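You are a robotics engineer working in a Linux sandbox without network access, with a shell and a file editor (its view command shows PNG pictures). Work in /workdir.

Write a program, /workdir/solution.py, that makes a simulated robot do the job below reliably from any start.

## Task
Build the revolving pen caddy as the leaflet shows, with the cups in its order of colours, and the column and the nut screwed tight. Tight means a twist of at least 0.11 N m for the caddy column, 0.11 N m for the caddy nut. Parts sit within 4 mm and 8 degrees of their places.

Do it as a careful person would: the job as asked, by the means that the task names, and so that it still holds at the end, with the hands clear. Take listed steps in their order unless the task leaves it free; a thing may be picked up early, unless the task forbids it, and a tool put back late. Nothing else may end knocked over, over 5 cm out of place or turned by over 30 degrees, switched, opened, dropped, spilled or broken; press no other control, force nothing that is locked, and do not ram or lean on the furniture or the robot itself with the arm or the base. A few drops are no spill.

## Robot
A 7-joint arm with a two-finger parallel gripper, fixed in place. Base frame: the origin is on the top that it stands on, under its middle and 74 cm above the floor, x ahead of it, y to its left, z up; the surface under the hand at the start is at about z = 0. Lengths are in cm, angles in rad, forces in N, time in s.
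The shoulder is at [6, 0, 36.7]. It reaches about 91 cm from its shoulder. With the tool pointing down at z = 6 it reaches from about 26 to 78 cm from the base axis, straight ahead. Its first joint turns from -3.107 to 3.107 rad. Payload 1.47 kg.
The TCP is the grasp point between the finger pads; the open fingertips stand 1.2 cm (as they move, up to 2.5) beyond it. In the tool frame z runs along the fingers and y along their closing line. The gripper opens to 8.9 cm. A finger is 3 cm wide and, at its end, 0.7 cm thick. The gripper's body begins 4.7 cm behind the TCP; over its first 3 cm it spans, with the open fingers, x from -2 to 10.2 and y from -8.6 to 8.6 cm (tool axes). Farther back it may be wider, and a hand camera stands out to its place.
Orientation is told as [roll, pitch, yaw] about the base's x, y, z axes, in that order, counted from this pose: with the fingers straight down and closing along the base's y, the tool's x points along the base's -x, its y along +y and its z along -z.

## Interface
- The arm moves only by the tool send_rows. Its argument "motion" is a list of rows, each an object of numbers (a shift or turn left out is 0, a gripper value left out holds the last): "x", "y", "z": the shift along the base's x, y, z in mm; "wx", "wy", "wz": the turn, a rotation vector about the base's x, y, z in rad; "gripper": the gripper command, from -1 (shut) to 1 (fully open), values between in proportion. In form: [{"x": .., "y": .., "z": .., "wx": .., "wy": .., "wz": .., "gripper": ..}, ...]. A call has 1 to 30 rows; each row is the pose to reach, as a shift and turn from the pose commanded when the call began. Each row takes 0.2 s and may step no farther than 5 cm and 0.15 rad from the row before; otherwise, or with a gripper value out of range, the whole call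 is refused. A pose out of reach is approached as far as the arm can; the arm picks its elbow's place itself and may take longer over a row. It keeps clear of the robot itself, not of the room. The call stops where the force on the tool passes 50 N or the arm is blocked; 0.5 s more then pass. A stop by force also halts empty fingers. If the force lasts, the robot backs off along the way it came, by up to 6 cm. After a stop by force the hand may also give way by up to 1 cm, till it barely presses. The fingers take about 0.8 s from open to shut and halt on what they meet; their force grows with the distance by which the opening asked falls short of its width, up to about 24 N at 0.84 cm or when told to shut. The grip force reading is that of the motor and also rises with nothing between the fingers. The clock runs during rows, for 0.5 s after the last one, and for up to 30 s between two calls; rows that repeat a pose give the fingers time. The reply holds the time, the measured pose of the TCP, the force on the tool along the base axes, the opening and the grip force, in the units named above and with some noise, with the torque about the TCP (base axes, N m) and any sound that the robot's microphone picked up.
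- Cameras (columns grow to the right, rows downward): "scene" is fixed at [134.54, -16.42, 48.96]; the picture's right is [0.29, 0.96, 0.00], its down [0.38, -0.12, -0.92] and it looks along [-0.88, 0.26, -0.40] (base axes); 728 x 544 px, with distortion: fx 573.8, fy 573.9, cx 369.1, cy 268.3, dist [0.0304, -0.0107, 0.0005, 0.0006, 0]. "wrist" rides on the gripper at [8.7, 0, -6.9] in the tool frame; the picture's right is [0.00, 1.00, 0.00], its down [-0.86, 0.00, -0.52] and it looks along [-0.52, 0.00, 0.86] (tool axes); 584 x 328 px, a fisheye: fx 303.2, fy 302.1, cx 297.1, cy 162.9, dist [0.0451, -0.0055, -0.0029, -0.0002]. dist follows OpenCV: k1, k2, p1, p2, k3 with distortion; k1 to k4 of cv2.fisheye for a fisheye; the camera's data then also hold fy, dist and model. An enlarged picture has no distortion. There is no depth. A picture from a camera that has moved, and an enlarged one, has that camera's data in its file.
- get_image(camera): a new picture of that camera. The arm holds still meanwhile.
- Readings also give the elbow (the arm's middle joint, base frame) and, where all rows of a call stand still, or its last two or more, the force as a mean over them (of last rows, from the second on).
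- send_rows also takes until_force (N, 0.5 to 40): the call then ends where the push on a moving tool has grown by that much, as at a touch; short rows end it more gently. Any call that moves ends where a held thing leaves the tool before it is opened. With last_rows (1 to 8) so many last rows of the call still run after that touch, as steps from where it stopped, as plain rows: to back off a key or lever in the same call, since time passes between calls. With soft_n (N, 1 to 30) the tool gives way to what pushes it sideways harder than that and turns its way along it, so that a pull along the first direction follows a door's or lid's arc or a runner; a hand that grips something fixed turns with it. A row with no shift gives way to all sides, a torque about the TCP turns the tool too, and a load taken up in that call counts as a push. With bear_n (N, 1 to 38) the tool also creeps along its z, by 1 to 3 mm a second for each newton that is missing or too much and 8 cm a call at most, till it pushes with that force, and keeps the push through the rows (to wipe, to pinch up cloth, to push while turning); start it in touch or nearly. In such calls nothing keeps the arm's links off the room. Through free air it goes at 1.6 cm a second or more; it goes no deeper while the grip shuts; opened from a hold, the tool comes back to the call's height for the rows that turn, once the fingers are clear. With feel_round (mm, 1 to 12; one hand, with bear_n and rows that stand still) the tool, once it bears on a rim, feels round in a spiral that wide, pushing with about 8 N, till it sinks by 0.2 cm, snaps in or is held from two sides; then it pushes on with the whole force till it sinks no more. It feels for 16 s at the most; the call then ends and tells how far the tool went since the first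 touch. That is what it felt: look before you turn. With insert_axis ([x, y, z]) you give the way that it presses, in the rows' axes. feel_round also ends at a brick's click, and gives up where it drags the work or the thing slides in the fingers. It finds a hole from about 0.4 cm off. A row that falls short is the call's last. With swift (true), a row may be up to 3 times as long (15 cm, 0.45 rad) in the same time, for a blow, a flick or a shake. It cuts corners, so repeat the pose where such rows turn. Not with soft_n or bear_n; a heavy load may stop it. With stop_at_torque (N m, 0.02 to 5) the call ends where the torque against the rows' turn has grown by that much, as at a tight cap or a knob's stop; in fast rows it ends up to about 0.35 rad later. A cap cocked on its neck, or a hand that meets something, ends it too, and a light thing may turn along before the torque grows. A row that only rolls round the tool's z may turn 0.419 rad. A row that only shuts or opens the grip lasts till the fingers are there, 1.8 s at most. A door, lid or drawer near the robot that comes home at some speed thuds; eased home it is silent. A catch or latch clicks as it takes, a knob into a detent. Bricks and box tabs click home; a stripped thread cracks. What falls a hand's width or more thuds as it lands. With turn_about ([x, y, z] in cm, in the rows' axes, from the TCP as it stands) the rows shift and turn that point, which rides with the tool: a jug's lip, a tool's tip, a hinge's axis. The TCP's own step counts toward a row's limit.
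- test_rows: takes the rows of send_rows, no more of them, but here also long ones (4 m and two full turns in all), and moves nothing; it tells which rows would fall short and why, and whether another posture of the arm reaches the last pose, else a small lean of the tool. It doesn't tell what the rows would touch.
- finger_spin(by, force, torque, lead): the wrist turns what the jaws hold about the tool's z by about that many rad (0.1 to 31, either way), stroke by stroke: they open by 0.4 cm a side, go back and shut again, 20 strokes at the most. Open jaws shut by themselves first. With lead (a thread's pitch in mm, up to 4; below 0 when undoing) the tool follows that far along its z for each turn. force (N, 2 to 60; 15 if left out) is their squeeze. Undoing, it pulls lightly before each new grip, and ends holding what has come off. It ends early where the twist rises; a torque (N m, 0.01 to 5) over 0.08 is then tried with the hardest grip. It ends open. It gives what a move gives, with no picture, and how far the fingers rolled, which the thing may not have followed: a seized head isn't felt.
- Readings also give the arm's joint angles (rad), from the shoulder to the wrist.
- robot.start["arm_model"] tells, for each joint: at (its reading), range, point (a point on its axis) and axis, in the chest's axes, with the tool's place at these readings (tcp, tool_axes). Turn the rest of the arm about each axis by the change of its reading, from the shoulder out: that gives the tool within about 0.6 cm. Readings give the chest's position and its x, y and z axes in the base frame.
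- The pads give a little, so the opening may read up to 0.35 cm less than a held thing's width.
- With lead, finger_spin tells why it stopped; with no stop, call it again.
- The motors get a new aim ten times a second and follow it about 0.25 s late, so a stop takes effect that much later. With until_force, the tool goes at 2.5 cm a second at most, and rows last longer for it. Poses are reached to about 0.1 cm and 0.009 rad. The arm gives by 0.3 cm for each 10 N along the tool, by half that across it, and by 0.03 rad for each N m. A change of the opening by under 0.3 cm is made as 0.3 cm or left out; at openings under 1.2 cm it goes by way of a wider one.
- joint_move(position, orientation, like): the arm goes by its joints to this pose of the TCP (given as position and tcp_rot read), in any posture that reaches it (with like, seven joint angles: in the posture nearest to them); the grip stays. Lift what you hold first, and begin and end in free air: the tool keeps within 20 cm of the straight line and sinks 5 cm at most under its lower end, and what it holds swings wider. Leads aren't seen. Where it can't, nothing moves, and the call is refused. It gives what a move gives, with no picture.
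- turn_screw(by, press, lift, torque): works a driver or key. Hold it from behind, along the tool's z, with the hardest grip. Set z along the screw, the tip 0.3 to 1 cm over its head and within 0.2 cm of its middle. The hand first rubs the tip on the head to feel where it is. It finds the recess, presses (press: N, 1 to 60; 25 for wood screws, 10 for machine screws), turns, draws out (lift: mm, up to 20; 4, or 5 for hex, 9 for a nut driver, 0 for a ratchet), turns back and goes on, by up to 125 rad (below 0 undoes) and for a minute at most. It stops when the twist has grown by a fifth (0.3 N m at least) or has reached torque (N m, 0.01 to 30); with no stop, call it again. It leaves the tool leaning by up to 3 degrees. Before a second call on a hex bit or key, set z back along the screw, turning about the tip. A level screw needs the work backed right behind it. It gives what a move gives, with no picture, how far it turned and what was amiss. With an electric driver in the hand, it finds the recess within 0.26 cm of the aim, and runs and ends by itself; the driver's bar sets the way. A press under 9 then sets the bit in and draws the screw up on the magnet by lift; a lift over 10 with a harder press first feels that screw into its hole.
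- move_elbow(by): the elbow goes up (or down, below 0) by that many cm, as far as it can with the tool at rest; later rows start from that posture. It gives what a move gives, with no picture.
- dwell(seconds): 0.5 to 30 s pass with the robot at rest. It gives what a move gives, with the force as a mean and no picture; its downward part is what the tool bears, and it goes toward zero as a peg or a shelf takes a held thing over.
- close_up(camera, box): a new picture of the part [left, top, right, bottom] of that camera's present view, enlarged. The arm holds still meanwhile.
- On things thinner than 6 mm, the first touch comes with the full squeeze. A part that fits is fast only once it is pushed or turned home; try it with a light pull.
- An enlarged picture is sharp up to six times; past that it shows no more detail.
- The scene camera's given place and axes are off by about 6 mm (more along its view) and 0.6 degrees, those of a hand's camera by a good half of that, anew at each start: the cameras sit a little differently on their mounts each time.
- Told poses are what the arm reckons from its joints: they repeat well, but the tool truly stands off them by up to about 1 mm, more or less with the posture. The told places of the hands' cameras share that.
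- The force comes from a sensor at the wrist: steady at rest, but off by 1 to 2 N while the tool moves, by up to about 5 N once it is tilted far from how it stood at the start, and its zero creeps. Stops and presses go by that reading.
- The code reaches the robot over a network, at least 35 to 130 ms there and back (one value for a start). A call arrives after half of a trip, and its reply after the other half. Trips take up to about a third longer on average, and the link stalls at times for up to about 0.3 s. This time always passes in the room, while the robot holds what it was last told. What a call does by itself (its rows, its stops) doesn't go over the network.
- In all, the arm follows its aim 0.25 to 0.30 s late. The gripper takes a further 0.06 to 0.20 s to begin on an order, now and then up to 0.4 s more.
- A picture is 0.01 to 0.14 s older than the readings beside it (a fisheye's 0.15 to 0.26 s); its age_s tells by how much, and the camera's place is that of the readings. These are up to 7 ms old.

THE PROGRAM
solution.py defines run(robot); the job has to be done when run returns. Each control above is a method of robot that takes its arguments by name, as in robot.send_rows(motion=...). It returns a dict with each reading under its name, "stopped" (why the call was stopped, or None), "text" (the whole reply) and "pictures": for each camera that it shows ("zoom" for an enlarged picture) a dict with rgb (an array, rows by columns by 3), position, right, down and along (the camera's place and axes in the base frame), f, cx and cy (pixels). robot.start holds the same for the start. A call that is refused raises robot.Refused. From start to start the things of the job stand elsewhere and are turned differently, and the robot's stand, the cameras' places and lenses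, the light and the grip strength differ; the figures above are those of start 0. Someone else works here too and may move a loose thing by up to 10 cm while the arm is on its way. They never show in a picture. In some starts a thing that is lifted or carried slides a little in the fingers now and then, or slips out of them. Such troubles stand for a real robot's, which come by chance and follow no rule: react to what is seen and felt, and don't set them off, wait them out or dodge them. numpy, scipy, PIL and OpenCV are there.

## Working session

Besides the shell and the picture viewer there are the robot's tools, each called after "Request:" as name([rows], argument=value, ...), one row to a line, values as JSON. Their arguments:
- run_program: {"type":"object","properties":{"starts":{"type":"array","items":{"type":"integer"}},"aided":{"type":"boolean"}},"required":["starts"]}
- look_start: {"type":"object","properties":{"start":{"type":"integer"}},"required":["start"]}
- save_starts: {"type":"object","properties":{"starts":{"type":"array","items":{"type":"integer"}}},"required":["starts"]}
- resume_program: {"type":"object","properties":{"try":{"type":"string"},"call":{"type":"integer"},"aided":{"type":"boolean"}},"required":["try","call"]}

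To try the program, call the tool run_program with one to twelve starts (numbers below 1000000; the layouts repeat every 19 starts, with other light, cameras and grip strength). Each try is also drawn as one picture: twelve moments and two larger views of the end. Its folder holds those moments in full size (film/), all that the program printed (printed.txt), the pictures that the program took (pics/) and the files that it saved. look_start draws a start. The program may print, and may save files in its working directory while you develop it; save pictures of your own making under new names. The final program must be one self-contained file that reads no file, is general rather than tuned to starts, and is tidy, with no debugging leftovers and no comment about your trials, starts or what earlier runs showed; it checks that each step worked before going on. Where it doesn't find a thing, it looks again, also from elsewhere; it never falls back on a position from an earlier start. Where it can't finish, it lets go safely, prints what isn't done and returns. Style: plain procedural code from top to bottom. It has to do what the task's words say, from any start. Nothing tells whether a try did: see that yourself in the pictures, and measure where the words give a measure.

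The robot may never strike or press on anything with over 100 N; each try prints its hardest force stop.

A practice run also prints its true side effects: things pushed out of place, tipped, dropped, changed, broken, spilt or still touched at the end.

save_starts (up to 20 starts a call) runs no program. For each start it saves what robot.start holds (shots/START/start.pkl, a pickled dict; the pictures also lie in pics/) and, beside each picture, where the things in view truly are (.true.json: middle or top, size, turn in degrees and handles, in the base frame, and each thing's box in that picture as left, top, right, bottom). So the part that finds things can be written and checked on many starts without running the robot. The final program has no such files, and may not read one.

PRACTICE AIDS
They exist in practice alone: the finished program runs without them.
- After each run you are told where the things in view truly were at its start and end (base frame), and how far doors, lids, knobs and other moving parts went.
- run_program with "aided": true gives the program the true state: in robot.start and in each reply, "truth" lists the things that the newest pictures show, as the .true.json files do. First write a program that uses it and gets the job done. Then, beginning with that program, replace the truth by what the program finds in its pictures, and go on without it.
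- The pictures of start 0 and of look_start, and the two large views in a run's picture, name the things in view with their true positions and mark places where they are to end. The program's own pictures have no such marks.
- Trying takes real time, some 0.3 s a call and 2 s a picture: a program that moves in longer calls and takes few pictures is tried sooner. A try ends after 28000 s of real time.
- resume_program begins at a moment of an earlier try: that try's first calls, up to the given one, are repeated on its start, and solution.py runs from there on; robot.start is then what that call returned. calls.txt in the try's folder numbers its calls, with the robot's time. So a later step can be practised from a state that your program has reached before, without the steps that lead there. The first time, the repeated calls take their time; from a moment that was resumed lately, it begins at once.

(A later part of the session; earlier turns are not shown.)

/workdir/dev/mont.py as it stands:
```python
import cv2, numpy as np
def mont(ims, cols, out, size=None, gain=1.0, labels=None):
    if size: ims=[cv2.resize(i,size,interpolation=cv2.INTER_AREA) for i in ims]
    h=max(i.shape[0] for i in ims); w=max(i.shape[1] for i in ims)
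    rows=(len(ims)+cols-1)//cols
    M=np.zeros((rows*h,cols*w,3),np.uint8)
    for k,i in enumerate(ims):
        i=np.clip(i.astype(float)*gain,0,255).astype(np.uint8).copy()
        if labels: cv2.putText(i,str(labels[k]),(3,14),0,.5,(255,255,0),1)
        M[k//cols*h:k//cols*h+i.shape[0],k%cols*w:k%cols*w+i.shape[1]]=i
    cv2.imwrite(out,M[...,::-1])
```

```bash
cd /workdir && cat src/d_look.py
```

```text
# ---------------------------------------------------------------- looking

def look(target=None, radius=None):
    """A picture from where the hand is; given a target, an enlarged one of so wide a ring round it."""
    robot = S["robot"]
    note(robot.dwell(seconds=0.5))
    if target is None:
        return view_of(robot.get_image(camera="wrist")["pictures"]["wrist"])
    right, down, along = CAMERA_AXES @ S["R"].T
    lens = dict(robot.start["pictures"]["wrist"], position=S["p"] + S["R"] @ CAMERA_AT, right=right, down=down, along=along)
    size = np.array(lens["rgb"].shape[1::-1])
    half = np.clip(lens["f"] * radius / np.linalg.norm(target - lens["position"]), 30, size[1] / 2)
    middle = np.clip(pixels(lens, target), half, size - half)
    box = [int(v) for v in np.r_[middle - half, middle + half]]
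    return view_of(robot.close_up(camera="wrist", box=box)["pictures"]["zoom"])


def joint_travel(q):
    """A measure of how far the arm has to go to these postures."""
    return np.abs(q - S["q"]) @ [1.0, 1.0, 0.0, 0.7, 0.4, 0.4, 0.25]


def go_to_best(p, R, cost, gap=1.5):
    """Travels to the cheapest of these poses that the arm can reach with room to spare."""
    q, usable = postures(p, R)
    p, R, q, cost = p[usable], R[usable], q[usable], cost[usable]
    if len(q):
        cylinders, balls = cylinders_of(S["parts"] + S["built"]), carried_balls(S["opening"])
        room = np.minimum(hand_room(p, R, balls, cylinders), funnel_room(p, R, balls) + gap).min(1)
        room = np.minimum(room, arm_room(q, cylinders))
        cost = cost + 0.5 * joint_travel(q) + np.maximum(0, np.abs(q[:, 4]) - 0.8) + posture_cost(q)
        for k in [k for k in np.argsort(cost) if room[k] > gap][:6]:
            if travel(p[k], R[k], q[k]):
                return True
    return False


def aim_camera(target, distance, tilt=25.0, earlier=(), across=None, along=0 * UP, others=()):
    """Points the camera at a target from about this tilt, past the other parts and not as in earlier views.

    With across, the picture's long side lies in that direction; with along, the camera rather looks along that line."""
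    sights = np.vstack([UP] + [np.cos(t) * UP + np.sin(t) * circle(12) for t in np.radians([13, 26, 40, 54])])
    cost = np.abs(angle_between(sights, UP) - tilt) / 15 - 8 * np.minimum(np.abs(sights @ along), 0.6)
    near = target + np.vstack([1.5 * circle(6), 0 * UP])
    cost += [6 * np.mean(thickness(cylinders_of(others), target + distance * s, near) > 0) for s in sights]
    for view in earlier:
        cost += np.maximum(0, 50 - angle_between(sights, view["position"] - target)) / 10
    aimed = turn(UP, np.arange(12) * np.pi / 6) @ TOOL_DOWN @ turn(np.array([0.0, 1.0, 0.0]), 0.44)
    R = np.vstack([frame(sight) @ aimed for sight in sights])
    sights, cost = np.repeat(sights, 12, 0), np.repeat(cost, 12)
    cost += angle_between(R[:, :, 2], -UP) / 40
    if across is not None:
        cost += 4 * (1 - np.abs(R[:, :, 1] @ across))
    for view in earlier:
        cost += 0.7 * (1 + R[:, :, 1] @ view["right"])
    for farther in (1.0, 1.25, 1.6):
        if go_to_best(target + farther * distance * sights - R @ CAMERA_AT, R, cost):
            return True
    return False


def board_views(spread=(-28, -9, 9, 28), aside=0.0):
    """Pictures from high over the board, from its nearer end to the other."""
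    middle, axes, _ = S["boxes"]["board"]
    targets = [middle + axes @ [along, aside, 0] for along in spread]
    if np.linalg.norm(targets[0] - S["p"]) > np.linalg.norm(targets[-1] - S["p"]):
        targets.reverse()
    return [look() for target in targets if aim_camera(target, 46, 0, across=axes[:, 1])]


def fit_board(views, mount):
    board, = fit([find_board(views)], views, (2.0, 1.5, 1.0, 0.7, 0.5), slack=STANDING, mount=mount)
    S["boxes"]["board"] = board["p"] * [1, 1, 0], axes_of(board), np.r_[BOARD_HALF + 0.2, BOARD_TOP]
    for view in views:
        board_colour(view)
    return support(board, views, loose=0.3)[0]


def first_look():
    """Finds the board, keeping high over the table; returns the pictures."""
    set_opening(0.0)
    slide(np.r_[S["p"][:2], max(S["p"][2], 40.0)])
    views, side = [], np.sign(S["p"][1]) or 1.0
    for bearings in ((45, 0, -45), (-72, 72)):
        for bearing in side * np.radians(bearings):
            R = turn(UP, bearing) @ turn(np.array([1.0, 0.0, 0.0]), -0.45) @ turn(UP, np.pi / 2) @ TOOL_DOWN
            p = S["pivots"][0] * [1, 1, 0] + turn(UP, bearing) @ [44, 0, 56] - R @ CAMERA_AT
            if go_to_best(p[None], R[None], np.zeros(1)):
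                views.append(look())
        if fit_board(views, False) > 0.3:
            views += board_views()
            if fit_board(views, True) > 0.3:
                return views
        del S["boxes"]["board"]
    raise Trouble("the kit's board is not to be seen")


def close_views(part, others, views=()):
    """The earlier views and, if the camera can get there, an enlarged one of this part from a new side."""
    middle, size = middle_of(part), np.hypot(radius_of(part), height_of(part) / 2)
    along = part["a"] * (part["shape"] in DECK_OF and abs(part["a"][2]) < 0.5)
    if aim_camera(middle, 17 + size, 32, views, along=along, others=others):
        return [*views, look(middle, size + 2.5)]
    return list(views)


def find_foot(views):
    """Finds the foot, and from close pictures of it how the camera sits on the hand; tells whether it did."""
    for foot, _ in find("foot", "dark", views, []):
        close = []
        for _ in range(4):
            close = close_views(foot, [], close)
        foot, = fit([foot], close, (0.8, 0.6, 0.4, 0.3, 0.2, 0.12, 0.1), slack=STANDING, mount=True)
        if len(close) > 1 and support(foot, close)[0] > 0.4:
            S["base"], S["done"] = np.r_[foot["p"][:2], BOARD_TOP], {0}
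            rebuild()
            above = postures(S["base"] + 32 * UP, TOOL_DOWN)[0][0]
            S["lean back"] = min(S["lean back"], above[1] - 0.1)
            return True
    return False


def find_block(views):
    """Maps the wooden block and the column, if the column stands in it."""
    known = S["parts"] + S["built"]
    places = [S["boxes"]["block"][0]] if "block" in S["boxes"] else spots("block", "wood", views, known)[:3]
    starts = [dict(shape="column", colour="steel", p=np.r_[(place + shift)[:2], BLOCK_FLOOR], a=UP)
              for place in places for shift in 0.7 * circle(5)]
    columns = [fit([start], views, (1.0, 0.7, 0.5, 0.3, 0.2), slack=STANDING, others=known)[0] for start in starts]
    column = max(columns, key=lambda c: support(c, views, others=known)[0], default=None)
    if column and support(column, views, others=known)[0] > (0.42 if "block" in S["boxes"] else 0.33):
        S["boxes"]["block"] = column["p"] * [1, 1, 0], S["boxes"]["board"][1], np.array([2.35, 2.35, 2.9])
        S["parts"].append(column)
        return True
    return False


# ---------------------------------------------------------------- the caddy and the loose parts

def place_of(step):
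    """The part of a step as it is to sit in the caddy."""
    shape, colour, level, _, seat = STEPS[step]
    p = S["base"] + level * UP
    if seat is not None:
        count, spread = SEATS[DECK_OF[shape]][:2]
        p = p + turn(UP, S["spins"].get(DECK_OF[shape], 0.0) - seat * 2 * np.pi / count) @ [spread, 0, 0]
    return dict(shape=shape, colour=colour, p=p, a=UP, spin=S["spins"].get(shape, 0.0))


def rebuild():
    S["built"] = [place_of(step) for step in sorted(S["done"])]


def without(part, parts):
    return [other for other in parts if other is not part]


def refit_caddy(views, level, others=(), reach=0.3):
    """Corrects the caddy's place and its decks' turn by the parts near a level; False if they aren't there."""
    core = [part for part in S["built"] if part["shape"] not in DECK_OF and part["p"][2] + height_of(part) > level - 6]
    others = [*others, *S["parts"], *(part for part in S["built"] if all(part is not c for c in core))]
    best, fitted = (0.0, None), core
    for wide in (reach, 1.0, 1.5):
        if best[0] < 0.5:
            start = [best_spin(part, views, others + without(part, fitted)) if part["shape"] in SEATS else part
                     for part in fitted]
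            fitted = fit(start, views, np.geomspace(wide, 0.1, 4 + int(3 * wide)), slack=TURNING, others=others)
            borne, count = np.array([support(part, views, others=others + without(part, fitted)) for part in fitted]).T
            if count.sum() < 40:
                return True
            best = max(best, (borne @ count / count.sum(), fitted), key=lambda b: b[0])
    if best[0] < 0.33:
        return False
    S["base"] = S["base"] + (best[1][0]["p"] - core[0]["p"]) * [1, 1, 0]
    S["spins"].update({part["shape"]: part["spin"] for part in best[1] if part["shape"] in SEATS})
    rebuild()
    return True


def find_caddy(views):
    """Finds the caddy where it stood, or else where its widest part shows in these pictures."""
    widest = max(S["built"], key=radius_of)
    places = [S["base"]] + spots(widest["shape"], widest["colour"], views, [])[:3]
    for place in places + [place + shift for shift in 1.5 * circle(4) for place in places]:
        S["base"] = np.r_[place[:2], BOARD_TOP]
        rebuild()
        if refit_caddy(views, 0.0, reach=0.6):
            return
    S["base"] = places[0]
    rebuild()


def rested(part, views, others, within=0.3):
    """A part that stands about upright on the board, on the table or in the block, put exactly so."""
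    floor = BOARD_TOP * (off_board(part["p"]) < 0)
    if part["shape"] == "column" and "block" in S["boxes"] and box_distance(part["p"], S["boxes"]["block"]) < 0:
        floor, within = BLOCK_FLOOR, 0.8
    if angle_between(part["a"], UP) < 6 and abs(part["p"][2] - floor) < within:
        level = posed(part, np.r_[middle_of(part)[:2], floor], swing(part["a"], UP) @ axes_of(part))
        return fit([level], views, np.geomspace(within, 0.1, 4), slack=STANDING, others=others)[0]
    return part


def inspect(part, others):
    """A part as close pictures from two or three sides show it, or None if it isn't there."""
    views = close_views(part, others)
    for last in (False, True):
        views = close_views(part, others, views)
        found, score = best_fit(part["shape"], part["colour"], middle_of(part), views, others, [part])
        if score > 0.5 and (last or part["shape"] not in DECK_OF or open_end(found, views) > 0.05):
            return dict(rested(found, views, others), views=views)
        part = found if score > 0.3 else part
    return None


def steps_left():
    return sorted(set(range(len(STEPS))) - S["done"])


def missing_parts():
    wanted = [STEPS[step][:2] for step in steps_left()]
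    for part in S["parts"]:
        wanted.remove((part["shape"], part["colour"]))
    return sorted(wanted, key=lambda kind: list(SPOT_SIZES).index(kind[0]))


def add_parts(views):
    """Puts the missing parts on the map, as far as these pictures show them; doubtful ones get a close look."""
    doubtful = []
    for shape, colour in missing_parts():
        if shape == "column" and find_block(views):
            continue
        found = find(shape, colour, views, S["parts"] + S["built"])
        if found:
            part = rested(found[0][0], views, S["parts"] + S["built"], 1.4)
            S["parts"].append(part)
            if found[0][1] < 0.5 or off_board(middle_of(part)) > 0:
                doubtful.append([part] + [other for other, _ in found[1:3]])
    for candidates in doubtful:
        rest = without(candidates[0], S["parts"])
        part = next(filter(None, (inspect(candidate, rest + S["built"]) for candidate in candidates)), None)
        S["parts"] = rest + [part] * bool(part)


def survey(views):
    """Maps the loose parts anew, looking farther round the board while some are missing."""
    known = S["parts"] + S["built"]
    S["parts"] = [part for part in S["parts"] if score_of(part, views, without(part, known)) > 0.38]
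    S["unmapped"] = 11.0
    due = place_of(steps_left()[0])
    if known[1:] and (due["shape"], due["colour"]) in missing_parts() and support(due, views, True, known)[0] > 0.25:
        S["parts"] += filter(None, [inspect(due, S["parts"] + S["built"])])
    add_parts(views)
    for spread, aside in (((-40, -14, 14, 40), -16), ((-40, -14, 14, 40), 16)):
        if missing_parts():
            views = views + board_views(spread, aside)
            add_parts(views)
    S["unmapped"], S["tried"] = -10.0, []
```

```bash
cd /workdir && sed -n 1,320p src/e_job.py
```

```text
# ---------------------------------------------------------------- choosing a grip

def width_of(part):
    return 2 * GRIP_ZONES[part["shape"]][0]


def grips_of(part, lean):
    """Poses in the tool frame in which the pads hold a part at this lean, with their costs, the cheapest first."""
    _, low, high = GRIP_ZONES[part["shape"]]
    tip, axis = fingertip(width_of(part)), np.array([np.sin(np.radians(lean)), 0, -np.cos(np.radians(lean))])
    span = 1.5 + (high - low) / 2
    x, depth = np.meshgrid(0.3 * np.arange(-int(span / 0.3), span / 0.3) * (lean != 0), np.arange(-span, 3, 0.1))
    places = np.unique(np.c_[x.ravel(), 0 * x.ravel(), tip - depth.ravel()], axis=0) - axis * (low + high) / 2
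    line = places[:, None] + np.arange(low + 0.025, high, 0.05)[:, None] * axis
    inside = np.minimum(1.5 - np.abs(line[..., 0]), 1.75 - np.abs(line[..., 2] - tip + 1.75))
    hold = np.minimum(0.1 * np.clip(inside, 0, 0.5).sum(1), 2.0)
    cost = 1.5 / np.maximum(hold, 0.01) + 0.1 * np.linalg.norm(places + high * axis - tip * UP, axis=1)
    return [(cost[k], dict(part, p=places[k], a=axis)) for k in np.argsort(cost) if hold[k] > 0.17]


def way_out(R):
    """The steepest direction in which open fingers slide off a part."""
    return unit(UP - R[..., 1] * R[..., 2:, 1])


def pull_of(part):
    """The shortest level shift that takes a part out from under the robot's stand."""
    shifts = np.vstack([0 * UP] + [far * circle(12) for far in (2, 4, 6, 9)])
    points = part_balls(part)[:, :3] * [1, 1, 0] + 8 * UP
    return shifts[np.argmax(box_distance(points + shifts[:, None], S["boxes"]["stand"]).min(1) > 0)]


def gripping_balls(part, margin=0.4):
    """The hand, open by this margin to either side of a part and reaching as far as when it is shut."""
    opening = width_of(part) + 2 * margin
    return hand_balls(opening) + [0, 0, fingertip(width_of(part)) - fingertip(opening), 0, 0]


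def tool_poses(held, targets, cylinders):
    """The tool's poses that bring a held part to these targets, and each one's target.

    The fingertips have room there, both open and shut."""
    R = np.vstack([axes_of(t) @ turn(UP, np.arange(36) * np.pi / 18) @ axes_of(held).T for t in targets])
    index = np.repeat(np.arange(len(targets)), 36)
    p = np.array([t["p"] for t in targets])[index] - R @ held["p"]
    keep = R[:, 2, 2] < -0.4
    if keep.any():
        balls = np.vstack([gripping_balls(held), gripping_balls(held, 0.0)])
        keep[keep] = hand_room(p[keep], R[keep], balls[balls[:, 2] > balls[:, 2].max() - 0.1], cylinders).min(1) > 0
    return p[keep], R[keep], index[keep]


def rate(held, p, R, cylinders, loose, pull=0.0):
    """The cost of each pose for taking or leaving a part and of the way out of it, and the posture at that way's end."""
    balls, out = gripping_balls(held), way_out(R)
    room = hand_room(p, R, balls, cylinders)
    cost = 0.08 * np.exp(-np.maximum(room, 0) / 0.6).sum(1) + (angle_between(R[:, :, 2], -UP) / 35) ** 2
    cost += np.mean(np.maximum(-funnel_room(p, R, balls[balls[:, 3] > 0.9]), 0), 1) + 2 * (1 - out[:, 2])
    fine, above = room.min(1) > 0, np.zeros((len(p), 7))
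    for rise in (2.0, 5.0, RISE):
        if fine.any():
            at, axes = (p + rise * out)[fine], R[fine]
            fine[fine] = ((hand_room(at, axes, balls, cylinders).min(1) > 0)
                          & (hand_room(at + pull, axes, part_balls(held), loose).min(1) > -0.3))
    for rise in (0.0, RISE / 2, RISE):
        if fine.any():
            q, usable = postures((p + rise * out)[fine], R[fine], above[fine] if rise else None)
            above[fine] = q
            cost[fine] += 0.3 * np.maximum(np.abs(q[:, 4]) - 0.6, 0) + np.maximum(q[:, 3] - S["range"][3, 1] + 0.2, 0) * 4
            fine[fine] = usable & (arm_room(q, cylinders) > 0)
    return np.where(fine, cost + posture_cost(above) + np.maximum(np.abs(above[:, 6]) - 2.5, 0), np.inf), above


def plan(part, goals, leans):
    """The best way to take a part so that it can be left at one of the goals: its cost, pose and posture, or None."""
    loose = cylinders_of(without(part, S["parts"]))
    around = np.vstack([loose, cylinders_of(S["built"])])
    at_pick = np.vstack([around, cylinders_of([part])])
    best = None
    for lean in leans:
        tried = []
        for cost, held in grips_of(part, lean):
            cost += (1 + abs(lean) / 15) * (lean != 0) * (part["a"][2] > 0.6)
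            if len(tried) >= 10 or (best and cost + best[4] * 0.6 > best[0]):
                break
            if any(np.linalg.norm(held["p"] - other) < 0.22 * 1.3 ** len(tried) for other in tried):
                continue
            p, R, _ = tool_poses(held, [part], around)
            there = tool_poses(held, goals, around) if len(p) else (p,)
            if len(there[0]):
                tried.append(held["p"])
                taking, q = rate(held, p, R, at_pick, loose, pull_of(part))
                k = np.argmin(taking + 0.4 * joint_travel(q))
                if taking[k] < np.inf:
                    both = taking[k] + 0.4 * joint_travel(q[k]) + rate(held, *there[:2], around, loose)[0].min()
                    if cost + both < (best[0] if best else np.inf):
                        best = cost + both, p[k], R[k], q[k], both
    return best and best[:4]


def building_site():
    """Where the foot stands, or else the nearest place on the board where the large deck clears the robot's stand."""
    places = S["base"] + plan_grid((9, 9), 0.25, 0).reshape(-1, 3)
    apart, gap = np.linalg.norm(places - S["base"], axis=1), box_distance(places + 7 * UP, S["boxes"]["stand"])
    if gap[np.argmin(apart)] > 10.2 or len(S["done"]) > 1:
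        return S["base"]
    return places[np.argmin(apart + 50 * (gap < 10.8) + 20 * (off_board(places) > -6.5))]


def free_spots(part, size):
    """A few places on the board with so much room round them and more, clear of where the caddy grows."""
    middle, axes, _ = S["boxes"]["board"]
    places = middle + plan_grid(BOARD_HALF - size - 1.5, 1.5, BOARD_TOP).reshape(-1, 3) @ axes.T
    room = np.linalg.norm(places - building_site(), axis=1) - (10.5 if part["shape"] == "large deck" else 12.0)
    for cylinder in cylinders_of(without(part, S["parts"])):
        room = np.minimum(room, cylinder_distance(places + 0.3 * UP, cylinder))
    for name, (centre, turned, half) in S["boxes"].items():
        if name != "board":
            room = np.minimum(room, box_distance(places, (centre, turned, half + 30 * UP)))
    for place in S["tried"]:
        room = np.minimum(room, np.linalg.norm((places - place)[:, :2], axis=1) - 7)
    reach = np.linalg.norm((places - S["pivots"][0])[:, :2], axis=1)
    cost = (0.5 * np.maximum(6 + size - room, 0) + 0.15 * np.maximum(np.abs(reach - 46) - 9, 0)
            + 0.03 * np.linalg.norm(places - part["p"], axis=1) + 0.2 * np.maximum(off_board(places) + 7, 0))
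    chosen = []
    for k in np.argsort(cost):
        if len(chosen) < 4 and room[k] > size + 0.7 and all(np.linalg.norm(places[k] - c) > 6 for c in chosen):
            chosen.append(places[k])
    return chosen


def standing_goals(part):
    return [dict(part, p=spot, a=UP) for spot in free_spots(part, radius_of(part))]


def tilted_goals(part, tilt):
    """The ways in which a part may touch down on the free spots with its axis at this tilt."""
    size, goals = max(radius_of(part), height_of(part) / 2), []
    for spot, side in itertools.product(free_spots(part, size), circle(4) @ S["boxes"]["board"][1].T):
        a = np.cos(np.radians(tilt)) * UP + np.sin(np.radians(tilt)) * side
        goal = dict(part, p=spot - a * height_of(part) / 2, a=a)
        goals.append(dict(goal, p=goal["p"] + (BOARD_TOP - lowest(goal)) * UP))
    return goals


def lying_goals(part):
    """A few ways in which a part may lie on a free spot so that it can be stood up from there."""
    parts, goals = S["parts"], []
    for goal in tilted_goals(part, 90):
        S["parts"] = without(part, parts) + [goal]
        if len(goals) < 3 and plan(goal, standing_goals(goal), (45, -45)):
            goals.append(goal)
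    S["parts"] = parts
    return goals


def choose(part, step):
    """The plan for a part's next move, its goals and its step: to its place if possible, else to a free spot.

    There it is stood up, or left so little tilted that it comes to stand, or laid down for a better grip."""
    tilt = angle_between(part["a"], UP)
    direct = (0,) if part["shape"] in SCREWED else (0, 8, 14, 21)
    options = [(lambda: [place_of(step)], direct)] * (step is not None)
    options += [(lambda: standing_goals(part), (0, 15, 25, 45, 35, 55))]
    if tilt < 45 and height_of(part) < 2.5 * radius_of(part):
        options += [(lambda: tilted_goals(part, 25), (25, 35, 45, 55, 65, 75))]
    else:
        options += [(lambda: lying_goals(part), (90, 70, 45, 135, 120))]
    for rank, (goals_of, leans) in enumerate(options):
        goals = goals_of()
        best = goals and plan(part, goals, dict.fromkeys(side * lean for lean in leans for side in (1, -1)))
        if best:
            return best[1:], goals, step if rank == 0 else None
    raise NoGrip("there is no way to grip the " + name_of(part))


# ---------------------------------------------------------------- taking a part

def replace(part, new):
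    S["parts"] = without(part, S["parts"]) + [new] * bool(new)
    if not new:
        raise Trouble("the " + name_of(part) + " is not where it was")
    return new


def is_upright(part):
    return angle_between(part["a"], UP) < 7


def measure(part):
    """Measures a loose part from where the hand is, and from the side as well if it isn't upright."""
    others = without(part, S["parts"]) + S["built"]
    view = look(middle_of(part), np.hypot(radius_of(part), height_of(part) / 2) + 2.5)
    found, score = best_fit(part["shape"], part["colour"], middle_of(part), [view], others, [part])
    if score < 0.42:
        return replace(part, inspect(part, others))
    same = np.linalg.norm(middle_of(found) - middle_of(part)) < 0.6 and abs(found["a"] @ part["a"]) > 0.97
    if same and part.get("views"):
        found, = fit([part], part["views"] + [view], (0.2, 0.12, 0.1), others=others)
        found, = fit([found], [view], (0.4, 0.3, 0.2, 0.1), slack=(0.1, 0.1, 0.02, 0.004, 0.004, 0.02), others=others)
    elif not is_upright(found):
        return replace(part, inspect(found, others))
    return replace(part, dict(rested(found, [view], others), views=part.get("views") if same else None, fresh=S["p"]))


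def go_near(p, R, q):
    """Goes to a pose in free air; a small step is made directly."""
    if np.linalg.norm(p - S["p"]) < 2.5 and turn_between(S["R"], R) < 16:
        slide(p, R)
    elif not travel(p, R, q):
        raise Trouble("there is no clear way there")


def is_between_fingers(part):
    view = look(S["p"] + S["R"] @ [0, 0, 3], 8.0)
    others = without(part, S["parts"]) + S["built"]
    found, = fit([part], [view], (0.5, 0.3, 0.2, 0.12), slack=TURNING, others=others)
    borne, count = support(found, [view], others=others, loose=0.08)
    miss = found["p"] - part["p"]
    aside = np.linalg.norm(np.cross(miss, unit(middle_of(part) - view["position"])))
    return count < 25 or (borne > 0.3 and aside < 0.55 and np.linalg.norm(miss) < 1.2)


def is_holding():
    return S["held"] is not None and abs(S["opening"] - width_of(S["held"])) < 0.5


def check_hold():
    if not is_holding():
        raise Trouble("the " + name_of(S["held"]) + " is not in the fingers")


def grip(part, step):
    """Grips a part for its next move; returns that move's goals and its step, or None for a free spot."""
    part = replace(part, dict(part, fresh=None))
    if not is_upright(part) and not part.get("views"):
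        part = replace(part, inspect(part, without(part, S["parts"]) + S["built"]))
    for _ in range(5):
        (p, R, q), goals, direct = choose(part, step)
        cylinders = cylinders_of(S["parts"] + S["built"])
        margin = next(m for m in (0.9, 0.75, 0.6, 0.4) if m == 0.4 or all(
            hand_room((p + rise * way_out(R))[None], R[None], gripping_balls(part, m), cylinders).min() > 0 for rise in (0, 2, 5)))
        if abs(S["opening"] - width_of(part) - 2 * margin) > 0.25:
            set_opening(width_of(part) + 2 * margin)
        go_near(p + RISE * way_out(R), R, q)
        if part.get("fresh") is not None and np.linalg.norm(part["fresh"] - S["p"]) < 6:
            break
        part = measure(part)
    else:
        raise Trouble("the " + name_of(part) + " could not be measured")
    astray = slide(p, R, 0.5, until_force=5) or np.linalg.norm(S["p"] - p) > 0.5 or not is_between_fingers(part)
    if not astray:
        set_opening(0.0)
        note(S["robot"].dwell(seconds=0.5))
    if astray or abs(S["opening"] - width_of(part)) > 0.45:
        S["shunned"].append(q)
        set_opening(width_of(part) + 2 * margin)
        slide(p + RISE * way_out(R), R)
        raise Trouble("the fingers missed the " + name_of(part))
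    held = in_tool(part)
    S["held"] = posed(held, held["p"] * [1, 0, 1], swing(held["a"], held["a"] * [1, 0, 1]) @ axes_of(held))
    S["parts"] = without(part, S["parts"])
    return goals, direct


def lift():
    pull = pull_of(in_room(S["held"]))
    if pull.any():
        slide(S["p"] + pull + 0.4 * UP, step=0.5, until_force=6)
    slide(S["p"] + RISE * way_out(S["R"]), step=1.5)
    check_hold()


# ---------------------------------------------------------------- leaving a part

def measure_held(view):
    """Finds how the part really sits in the fingers."""
    part, slack = in_room(S["held"]), (0.5, 0.03, 0.5, 0.003, 0.15, 0.05)
    starts = [part] + [moved(part, S["R"] @ shift, S["R"] @ [0, angle, 0]) for angle in (0, -0.25, 0.25)
                       for shift in ([0, 0, 0], [0, 0, 0.5], [0, 0, -0.5], [0.6, 0, 0], [-0.6, 0, 0], [0, 0, 1.1])]
    best = None, 0.0
    for k, start in enumerate(starts):
        found, = fit([start], [view], (0.5, 0.4, 0.3, 0.2, 0.12, 0.08)[2 * (k == 0):], False, slack, S["R"], S["built"])
        best = max(best, (found, support(found, [view], False, S["built"], 0.03)[0]), key=lambda b: b[1])
        if best[1] > 0.55:
            break
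    if best[1] < 0.3:
        raise Trouble("the " + name_of(part) + " is not to be made out in the fingers")
    S["held"] = in_tool(best[0])


def placing(goals):
    """The best pose for leaving the held part at one of the goals, the posture above it and that goal."""
    held, loose = S["held"], cylinders_of(S["parts"])
    around = np.vstack([loose, cylinders_of(S["built"])])
    p, R, index = tool_poses(dict(held, p=held["p"] - 0.1 * held["a"]), goals, around)
    if len(p):
        cost, q = rate(held, p, R, around, loose)
        cost += 0.4 * joint_travel(q) + 0.3 * index
        if held["shape"] in SEATS:
            x, y, _ = (R @ axes_of(held)[:, 0]).T
            toward = S["pivots"][0] - S["base"]
            cost += 1.5 * np.cos(SEATS[held["shape"]][0] * (np.arctan2(y, x) - np.arctan2(toward[1], toward[0])))
        k = np.argmin(cost)
        if cost[k] < np.inf:
            return goals[index[k]]["p"] - R[k] @ held["p"], R[k], q[k], goals[index[k]]
    raise Trouble("there is no way to set the " + name_of(held) + " down")


def go_over(goals):
    """Carries the held part to above one of the goals; returns that goal."""
    p, R, q, goal = placing(goals)
    S["tried"].append(middle_of(goal))
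    go_near(p + RISE * UP, R, q)
    check_hold()
    return goal
```

```bash
cd /workdir && sed -n 321,620p src/e_job.py; cat dev/tail.py; cat build.sh
```

```text
def aligned(goal):
    """The tool's pose that puts the held part at a goal with the least turn."""
    R = swing(S["R"] @ S["held"]["a"], goal["a"]) @ S["R"]
    return goal["p"] - R @ S["held"]["p"], R


def looking_height(goal, step):
    """The lowest height over its goal at which the caddy hides little of the held part from the camera."""
    p, R = aligned(goal)
    least, points = 1.3 + (0 if step is None else STEPS[step][3]), part_balls(goal)[:, :3]
    for height in np.arange(least, RISE, 1.0):
        if np.mean(thickness(cylinders_of(S["built"]), p + R @ CAMERA_AT + height * UP, points + height * UP) > 0) < 0.1:
            return height
    return RISE


def hover(goal, goals, step):
    """Brings the held part exactly over its goal, or else another one, by a picture; returns the goal as seen there."""
    for _ in range(4):
        (p, R), height = aligned(goal), looking_height(goal, step)
        if slide(p + height * UP, R, 0.5, until_force=5):
            raise Trouble("something is in the way of the " + name_of(goal))
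        view = look(S["p"] + S["R"] @ [0, 0, 4], 9.0)
        check_hold()
        measure_held(view)
        if step is not None:
            if not refit_caddy([view], goal["p"][2], [in_room(S["held"])]):
                raise Trouble("the caddy is not where it was")
            goal = place_of(step)
        p, R = aligned(goal)
        room = hand_room(p[None], R[None], gripping_balls(goal), cylinders_of(S["parts"] + S["built"])).min()
        if room < -0.25 or turn_between(S["R"], R) > 12:
            slide(S["p"] + (RISE - height) * UP, step=1.5)
            goal = go_over(goals if step is None else [goal])
        elif np.linalg.norm((p - S["p"])[:2]) < 0.7 and p[2] + height - S["p"][2] < 0.9:
            slide(p + height * UP, R)
            return goal
    raise Trouble("the " + name_of(goal) + " won't come to rest in the fingers")


def height_over(goal):
    return in_room(S["held"])["p"][2] - goal["p"][2]


def lower(goal, allowed):
    """Lowers the held part till it bears, more firmly where a bevel has to guide it; tells whether it got home."""
    for force in (5, 8, 12):
        slide(S["p"] - (height_over(goal) + 0.4) * UP, step=0.25, until_force=force)
        check_hold()
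        if height_over(goal) < allowed:
            return True
    return False


def screw_down(goal):
    """Turns the column or the nut till it is tight, and tells whether it got so and went all the way down."""
    level = S["p"][2] - height_over(goal)
    if angle_between(S["R"][:, 2], -UP) > 2.5 or np.linalg.norm((S["p"] - goal["p"])[:2]) > 0.2:
        set_opening(width_of(goal) + 1.4)
        slide(np.r_[goal["p"][:2], S["p"][2]], swing(S["R"][:, 2], -UP) @ S["R"], 0.3)
    for _ in range(5):
        reply = note(S["robot"].finger_spin(by=20, force=15, torque=TWIST, lead=1.0))
        if reply["stopped"]:
            return "torque" in reply["stopped"] and S["p"][2] < level + 0.5
    return False


def set_down(goals, step):
    """Carries the held part to one of the goals and lowers it home; returns that goal."""
    goal = go_over(goals)
    allowed = 0.92 if step is not None and goal["shape"] in SCREWED else 0.28
    for attempt in range(3):
        goal = hover(goal, goals, step)
        start = S["p"]
        if lower(goal, allowed):
            return goal
        if attempt and step is not None:
            note(S["robot"].send_rows(motion=[row([0, 0, 0])] * 3, bear_n=8, feel_round=3, insert_axis=[0, 0, -1]))
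            if height_over(goal) < allowed:
                return goal
        slide(np.r_[S["p"][:2], start[2]], step=1.0)
    raise Trouble("the " + name_of(goal) + " won't go down")


def let_go(goal, screwed=False):
    """Leaves the held part at its goal, screwed tight if so told, and draws the hand back; returns the part."""
    part = dict(goal, spin=in_room(S["held"])["spin"], views=None, moves=goal.get("moves", 0) + 1)
    tight = screw_down(goal) if screwed else True
    set_opening(width_of(part) + 0.8)
    S["parts"].append(part)
    S["held"], S["tried"] = None, []
    slide(S["p"] + 3 * UP, step=0.75)
    slide(S["p"] + (RISE - 3) * UP)
    if not tight:
        raise Trouble("the " + name_of(part) + " did not get tight")
    return part


def is_seated(step, views):
    """Whether the pictures show a step's part in its place."""
    part, others = place_of(step), S["parts"] + [place_of(other) for other in S["done"] - {step}]
    found, = fit([part], views, (0.3, 0.2, 0.12, 0.1), slack=(0.5, 0.5, 0.08, 0.03, 0.03, 0.1), others=others)
    near = np.linalg.norm(found["p"] - part["p"]) < 0.36 and angle_between(found["a"], UP) < 5
    return near and support(found, views, others=others)[0] > 0.33


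def confirm(part, step, views):
    """Counts a part in if the pictures show it in its place."""
    loose, S["parts"] = S["parts"], without(part, S["parts"])
    if part["shape"] in SEATS:
        S["spins"][part["shape"]] = part["spin"]
    S["done"].add(step)
    rebuild()
    if not (refit_caddy(views, part["p"][2]) and is_seated(step, views)):
        S["parts"] = loose
        S["done"].remove(step)
        rebuild()
    return step in S["done"]


# ---------------------------------------------------------------- the job

def in_the_way():
    """The loose parts that the foot or the large deck would meet or cover."""
    site = building_site()
    return [part for part in S["parts"] if np.linalg.norm((part_balls(part)[:, :3] - site)[:, :2], axis=1).min()
            < (7.0 if part["shape"] in ("ring", "large deck") else 10.7)]


def shift_foot(site):
    """Lifts the foot a little by its spindle and stands it on the site."""
    set_opening(3.5)
    R = turn(UP, np.arange(12) * np.pi / 6) @ TOOL_DOWN
    low = np.tile(S["base"] + 6.1 * UP, (len(R), 1))
    room = hand_room(low, R, hand_balls(3.5), cylinders_of(S["parts"])).min(1)
    if not go_to_best(low + RISE * UP, R, 20 * np.maximum(1 - room, 0)):
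        raise Trouble("there is no clear way to the foot")
    if not refit_caddy([look(S["base"] + 3 * UP, 9.0)], 0.0):
        raise Trouble("the foot is not where it was")
    if not slide(S["base"] + 6.1 * UP, step=0.5, until_force=5):
        set_opening(0.0)
        note(S["robot"].dwell(seconds=0.5))
        if abs(S["opening"] - 1.4) < 0.4:
            start = S["p"]
            slide(start + 1.2 * UP, step=0.3)
            slide(start + 1.2 * UP + site - S["base"], step=0.4, until_force=15)
            slide(S["p"] - 1.8 * UP, step=0.2, until_force=10)
            S["base"] = S["base"] + (S["p"] - start) * [1, 1, 0]
            rebuild()
        set_opening(3.5)
    slide(S["p"] + RISE * UP)
    if not refit_caddy([look(S["base"] + 3 * UP, 9.0)], 0.0):
        raise Trouble("the foot is not where it was put")


def move(part, step):
    """Takes a part to its place in the caddy or, without a step or if that can't be done at once, to a free spot."""
    if step is not None and part["shape"] not in SCREWED and np.linalg.norm(part["p"] - place_of(step)["p"]) < 1.0:
        others = without(part, S["parts"]) + S["built"]
        if confirm(part, step, close_views(part, others, close_views(part, others))):
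            return
    goals, step = grip(part, step)
    screwed = step is not None and part["shape"] in SCREWED
    started = screwed and np.linalg.norm(in_room(S["held"])["p"] - goals[0]["p"]) < 0.92
    if not started:
        lift()
    part = let_go(goals[0] if started else set_down(goals, step), screwed)
    if step is not None and not confirm(part, step, [look(middle_of(part), radius_of(part) + 7)]):
        raise Trouble("the " + name_of(part) + " does not sit in its place")


def next_moves(step):
    """The moves that lead on to a step, each a part and its step or None, in the order in which to try them.

    Parts that lie near the caddy are stood up before its cups hem them in; a part's neighbours may have to make room."""
    due = [part for part in S["parts"] if (part["shape"], part["colour"]) == STEPS[step][:2]]
    moves = [(part, step) for part in sorted(due, key=lambda part: (part["p"][2] < 5, not is_upright(part)))]
    if STEPS[step][0] in ("ring", "large deck") and in_the_way():
        moves = [(part, None) for part in in_the_way()]
    if not moves:
        raise Trouble("the " + name_of(place_of(step)) + " is not to be found")
    first, last = [], []
    for part in sorted(S["parts"], key=lambda part: np.linalg.norm(part["p"] - moves[0][0]["p"])):
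        if part.get("moves", 0) < 2 and all(part is not other for other, _ in moves):
            if STEPS[step][0] == "cup" and not is_upright(part) and np.linalg.norm(part["p"] - S["base"]) < 22:
                first.append((part, None))
            elif part["shape"] not in (*SEATS, "column") and np.linalg.norm(part["p"] - moves[0][0]["p"]) < 16:
                last.append((part, None))
    return first + moves + last


def advance(step):
    """Makes the next move towards a step."""
    if building_site() is not S["base"] and not in_the_way():
        return shift_foot(building_site())
    for part, direct in next_moves(step):
        with contextlib.suppress(NoGrip):
            return move(part, direct)
    raise Trouble("no part that leads on to the " + name_of(place_of(step)) + " can be gripped")


def check_caddy():
    """Looks at the caddy from all round and counts out any cup or pot that has left its seat."""
    views, middle = [], S["base"] + 10 * UP
    for _ in range(3):
        if aim_camera(middle, 30, 35, views):
            views.append(look(middle, 14.0))
    if views and refit_caddy(views, 0.0):
        for step, part in zip(sorted(S["done"]), S["built"]):
            others = without(part, S["built"])
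            if part["shape"] in DECK_OF and support(part, views, others=others)[1] > 40 and not is_seated(step, views):
                S["done"].remove(step)
        rebuild()


def put_down():
    """Gets rid of what the hand holds: on one of the free spots if it can, else straight below."""
    for _ in range(4):
        if is_holding():
            with contextlib.suppress(Trouble):
                lift()
                part = in_room(S["held"])
                let_go(set_down(standing_goals(part) + tilted_goals(part, 25) + tilted_goals(part, 90), None))
    if is_holding():
        while not slide(S["p"] - 10 * UP, step=0.4, until_force=4) and S["p"][2] > 1.5:
            pass
        set_opening(S["opening"] + 1.0)
        slide(S["p"] + RISE * UP)
    S["held"] = None


def look_again():
    """Maps the caddy and the loose parts afresh."""
    set_opening(0.0)
    views = board_views()
    find_caddy(views)
    survey(views)
    top = max((part for part in S["built"] if part["shape"] not in DECK_OF), key=lambda part: part["p"][2])
    if aim_camera(middle_of(top), 25, 25):
        refit_caddy([look(middle_of(top), 11.0)], top["p"][2])


def look_round():
    """Maps the board, the things beside it, the foot and the loose parts."""
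    views = first_look()
    map_clutter(views)
    if not (find_foot(views) or find_foot(board_views((-20, 0, 20), 8)) or find_foot(board_views((-20, 0, 20), -8))):
        raise Trouble("the foot is not to be seen")
    survey(views)
    map_clutter(views)


def build():
    """Works through the leaflet's steps; after any trouble it empties the hand and looks again."""
    troubles, mapped = 0, False
    for _ in range(80):
        try:
            if not mapped:
                put_down()
                look_again() if S["built"] else look_round()
                mapped = True
            advance(steps_left()[0])
            if not steps_left():
                check_caddy()
                if not steps_left():
                    return
                raise Trouble("a part has left its seat")
        except Trouble as trouble:
            troubles, mapped = troubles + 1, False
            if troubles > 12:
                raise
            print("Trying again:", trouble)
    raise Trouble("the work does not get on")


def run(robot):
    begin(robot)
    try:
        build()
        print("The caddy is built.")
    except Trouble as trouble:
        put_down()
        print("Gave up:", trouble)
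        print("Not in place:", ", ".join(name_of(dict(shape=STEPS[k][0], colour=STEPS[k][1])) for k in steps_left()))


# ---- development only: records the replies
import pickle as _pickle, time as _time, traceback as _tb
np.set_printoptions(precision=2, suppress=True, linewidth=200)
_LOG, _SNAP, _EV, _GRID = [], {}, [], {}
def _ev(*a):
    _EV.append('%4d ' % (len(_LOG) - 1) + ' '.join(('%.2f' % x if isinstance(x, float) else str(x)) for x in a))
def _strip(p): return {k: v for k, v in p.items() if k != 'views'} if p else p
def _desc(p): return '%s p%s t%.0f' % (name_of(p), p['p'], angle_between(p['a'], UP)) if isinstance(p, dict) else p
class _Rec:
    def __init__(self, robot):
        self._r, self.start, self.Refused = robot, robot.start, robot.Refused
        _LOG.append(('start', {}, robot.start, 0))
    def __getattr__(self, name):
        def call(**kw):
            try:
                r = getattr(self._r, name)(**kw)
            except self.Refused as e:
                _LOG.append((name, kw, str(e), _time.process_time())); _ev('REFUSED', name, str(e)[:200]); raise
            keep = dict(r, pictures={c: dict(p, rgb=None) for c, p in r.get('pictures', {}).items()})
            _LOG.append((name, kw, keep, _time.process_time()))
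            if name in ('get_image', 'close_up'):
                s = {k: (v.copy() if hasattr(v, 'copy') else v) for k, v in S.items() if k not in ('robot', 'clutter')}
                s.update(parts=[_strip(p) for p in S['parts']], held=_strip(S['held']))
                _SNAP[len(_LOG) - 1] = s
            if r.get('stopped') and 'as much as was asked' not in r['stopped']: _ev('STOP', name, r['stopped'][:200])
            if r.get('sound') or 'sound' in r.get('text', ''): _ev('SOUND', r.get('sound') or r['text'][r['text'].index('sound'):][:90])
            return r
        return call
def _watch(name, say):
    f = globals()[name]
    def g(*a, **k):
        r = f(*a, **k); m = say(r, *a)
        if m is not None: _ev(name, *m)
        return r
    globals()[name] = g
_watch('measure', lambda r, p: (_desc(r), 'moved', middle_of(r) - middle_of(p)))
_watch('inspect', lambda r, p, o: (_desc(p), '->', _desc(r)))
_watch('grip', lambda r, p, s: (name_of(p), 'step', r[1], 'w', S['opening'], 'tilt', angle_between(S['R'][:, 2], -UP), 'held', S['held']['p'], S['held']['a']))
_watch('measure_held', lambda r, v: (S['held']['p'], S['held']['a'], float(support(in_room(S['held']), [v], False, S['built'], .03)[0])))
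_watch('refit_caddy', lambda r, *a: (r, S['base'], np.array(list(S['spins'].values())), _last[0], _last[1]))
_watch('lower', lambda r, g, a: (name_of(g), height_over(g), r))
_watch('screw_down', lambda r, g: (r, height_over(g), S['p'] - S['base']))
_sup, _last = support, [0, 0, 0]
def support(p, *a, **k):
    r = _sup(p, *a, **k); _last[:] = float(r[0]), r[1], p; return r
_watch('is_seated', lambda r, s, v: (name_of(place_of(s)), bool(r), _last[0], _last[1], _last[2]['p'] - place_of(s)['p']))
_watch('is_between_fingers', lambda r, p: (bool(r), _last[0], _last[1], _last[2]['p'] - p['p']))
_watch('follow', lambda r, q: (S['q'] - q,))
_watch('survey', lambda r, v: (len(S['parts']), 'missing', missing_parts()))
_watch('travel', lambda r, *a: None if r else ('FAILED', a[0]))
def _init(self, m):
    Exception.__init__(self, m); _ev('TROUBLE', m)
Trouble.__init__ = _init
_la, _n = look_again, [0]
def look_again():
    _n[0] += 1
    if _n[0] > _MAX_TROUBLES: raise RuntimeError('dev limit')
    _la()
_MAX_TROUBLES = 7
_run = run
def run(robot):
    try:
        _run(_Rec(robot))
    except Exception as e:
        _ev(_tb.format_exc()); print(repr(e)[:200])
    finally:
        _LOG[0] = ('start', {}, dict(robot.start), 0)
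        _pickle.dump((_LOG, _SNAP, np.float16(S['clutter'])), open('log2.pkl', 'wb'))
        open('events.txt', 'w').write('\n'.join(_EV) + '\n')
        print('done', len(S['done']), 'calls', len(_LOG), 'cpu', round(_time.process_time()))
#!/bin/sh
# build.sh [extra dev files]: concatenates the sources into solution.py
cat src/[a-z]_*.py "$@" > solution.py && python -m py_compile solution.py && wc -l solution.py
```

```bash
cd /workdir && (timeout 560 python dev/simplan.py 0 5 9 10 11 14 2 3 > /tmp/sp1.txt 2>&1 &) ; ls runs | tr '\n' ' ' | cut -c1-2500; echo; ls runs/001*/pics runs/002*/pics runs/003*/pics 2>/dev/null | head -60; ls shots | head -30; ls shots/0 shots/0/pics; cat dev/base.py | head -70
```

```text
002_start1 003_start13 004_start8 005_start1 005_start13 005_start18 005_start3 006_start1 007_start17 008_start0 008_start10 008_start11 008_start13 008_start17 008_start18 008_start3 008_start4 008_start5 008_start6 008_start7 008_start9 009_start0 009_start1 009_start11 009_start13 009_start14 009_start17 009_start18 009_start2 009_start3 009_start5 009_start6 009_start9 010_start11 010_start5 011_start19 011_start20 011_start21 011_start22 011_start24 011_start25 011_start28 011_start32 011_start33 011_start36 012_start23 012_start26 012_start27 012_start29 012_start30 012_start31 012_start34 012_start35 012_start37 012_start38 012_start51 012_start55 013_start39 013_start40 013_start41 013_start43 013_start44 013_start47 013_start48 013_start52 013_start56 013_start57 013_start70 013_start74 

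runs/002_start1/pics:
000_scene.json
000_scene.png
000_wrist.json
000_wrist.png

runs/003_start13/pics:
000_scene.json
000_scene.png
000_wrist.json
000_wrist.png
001_zoom.json
001_zoom.png
002_zoom.json
002_zoom.png
003_zoom.json
003_zoom.png
004_zoom.json
004_zoom.png
005_zoom.json
005_zoom.png
006_zoom.json
006_zoom.png
007_zoom.json
007_zoom.png
008_zoom.json
008_zoom.png
009_zoom.json
009_zoom.png
010_zoom.json
010_zoom.png
0
1
10
11
12
13
14
15
16
17
18
2
3
4
5
6
7
8
9
shots/0:
pics
start.pkl

shots/0/pics:
000_scene.json
000_scene.png
000_scene.true.json
000_wrist.json
000_wrist.png
000_wrist.true.json
import os; os.environ["OPENBLAS_NUM_THREADS"]="1"
import pickle, sys, json, glob, time, os, warnings
sys.path.insert(0,'/workdir/dev')
from mont import mont
for f in sorted(glob.glob('/workdir/src/[a-z]_*.py')): exec(compile(open(f).read(), f, 'exec'))
np.set_printoptions(precision=2, suppress=True, linewidth=170)
class Fake:
    class Refused(Exception): pass
def start_of(s):
    r = Fake(); r.start = pickle.load(open(f'/workdir/shots/{s}/start.pkl','rb')); begin(r); return r.start
def truth_of(s):
    T=[]
    for f in glob.glob(f'/workdir/shots/{s}/pics/*scene*.true.json'):
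        d=json.load(open(f)); T+= d if isinstance(d,list) else d.get('things',d)
    return T
def true_board(T):
    col=[t for t in T if t['name']=='caddy column'][0]; u=turn(UP,np.radians(col['yaw']))
    return np.array(col['centre'])*[1,1,0]-u@[20,-5,0], u
def old_view(p, opening=0.0):
    A=np.array([p['right'],p['down'],p['along']]); S['R']=A.T@CAMERA_AXES; S['p']=p['position']-S['R']@CAMERA_AT; S['opening']=opening
    return view_of(p)
NAMES={'caddy foot':('foot','dark'),'bearing ring':('ring','blue'),'large deck':('large deck','white'),'small deck':('small deck','white'),'brass collar':('collar','brass'),'caddy column':('column','steel'),'caddy nut':('nut','dark'),'clip pot':('pot','teal')}
for c in 'blue green yellow red orange'.split(): NAMES[c+' pen cup']=('cup',c)
def true_parts(T):
    out=[]
    for t in T:
        if t['name'] not in NAMES: continue
        sh,col=NAMES[t['name']]
        if any(o['shape']==sh and np.linalg.norm(o['c']-t['centre'])<.5 for o in out): continue
        h=max(r[4] for r in SHAPES[sh])
        out.append(dict(shape=sh,colour=col,c=np.array(t['centre']),p=np.array(t['centre'])-h/2*UP,a=UP.copy(),spin=np.radians(t['yaw']),tilt=t.get('tilt',0),yaw=t['yaw']))
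    return out
def draw(view, parts, gain=1.5, scale=1, others=None):
    im=np.clip(view['rgb']*gain,0,255).astype(np.uint8)
    im=cv2.resize(im,None,fx=scale,fy=scale,interpolation=cv2.INTER_CUBIC)
    for part in parts:
        P=edges_of(part,camera_of(view)[0],np.zeros((0,8)) if others is None else others)[0]
        for u in (pixels(view,P)+.5)*scale-.5:
            if np.abs(u).max()<5000: cv2.circle(im,(int(u[0]*16),int(u[1]*16)),12,(255,0,255),-1,cv2.LINE_AA,4)
    return im
def plot(X, m=None, u=None, k=2.5):
    im=np.full((int(150*k),int(140*k),3),255,np.uint8)
    f=lambda p:(int((p[0]+40)*k),int((80-p[1])*k))
    cv2.rectangle(im,f((-14,-14)),f((14,21)),(150,150,150),1)
    if m is not None:
        for b in m+board_rim()[0]@u.T: cv2.circle(im,f(b),1,(0,0,0),-1)
    for x in X:
        c=cv2.applyColorMap(np.uint8([[np.clip(x[2]/30*255,0,255)]]),cv2.COLORMAP_JET)[0,0][::-1]
        cv2.circle(im,f(x),2,tuple(int(v) for v in c),-1)
    cv2.rectangle(im,(0,0),(im.shape[1]-1,20),(0,0,0),-1)
    return im
def load(d):
    log, marks = pickle.load(open(f'/workdir/runs/{d}/log.pkl','rb'))
    for _,_,r,_ in log:
        if isinstance(r,dict):
            for p in r.get('pictures',{}).values(): p['rgb']=cv2.imdecode(p['rgb'],1)
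    return log, marks
def load_views(d):
    log, marks = load(d); r=Fake(); r.start=log[0][2]; begin(r); V={}; T=[]
    for k,(n,kw,r,_) in enumerate(log):
        if not isinstance(r,dict): continue
        if 'position' in r: note(r)
        T+=r.get('truth',[])
        if n in('get_image','close_up'): V[k+1]=view_of(list(r['pictures'].values())[0])
    survey=[v for k,v in V.items() if k<=marks[0][0]]
    groups={}
    for m in marks[1:]: groups.setdefault(m[1],(m[2],[]))[1].append(V[m[0]])
    return survey, groups, T
def load2(d):
    """loads a run with snapshots; returns log; at(k) restores the state at picture call k and gives its view"""
```

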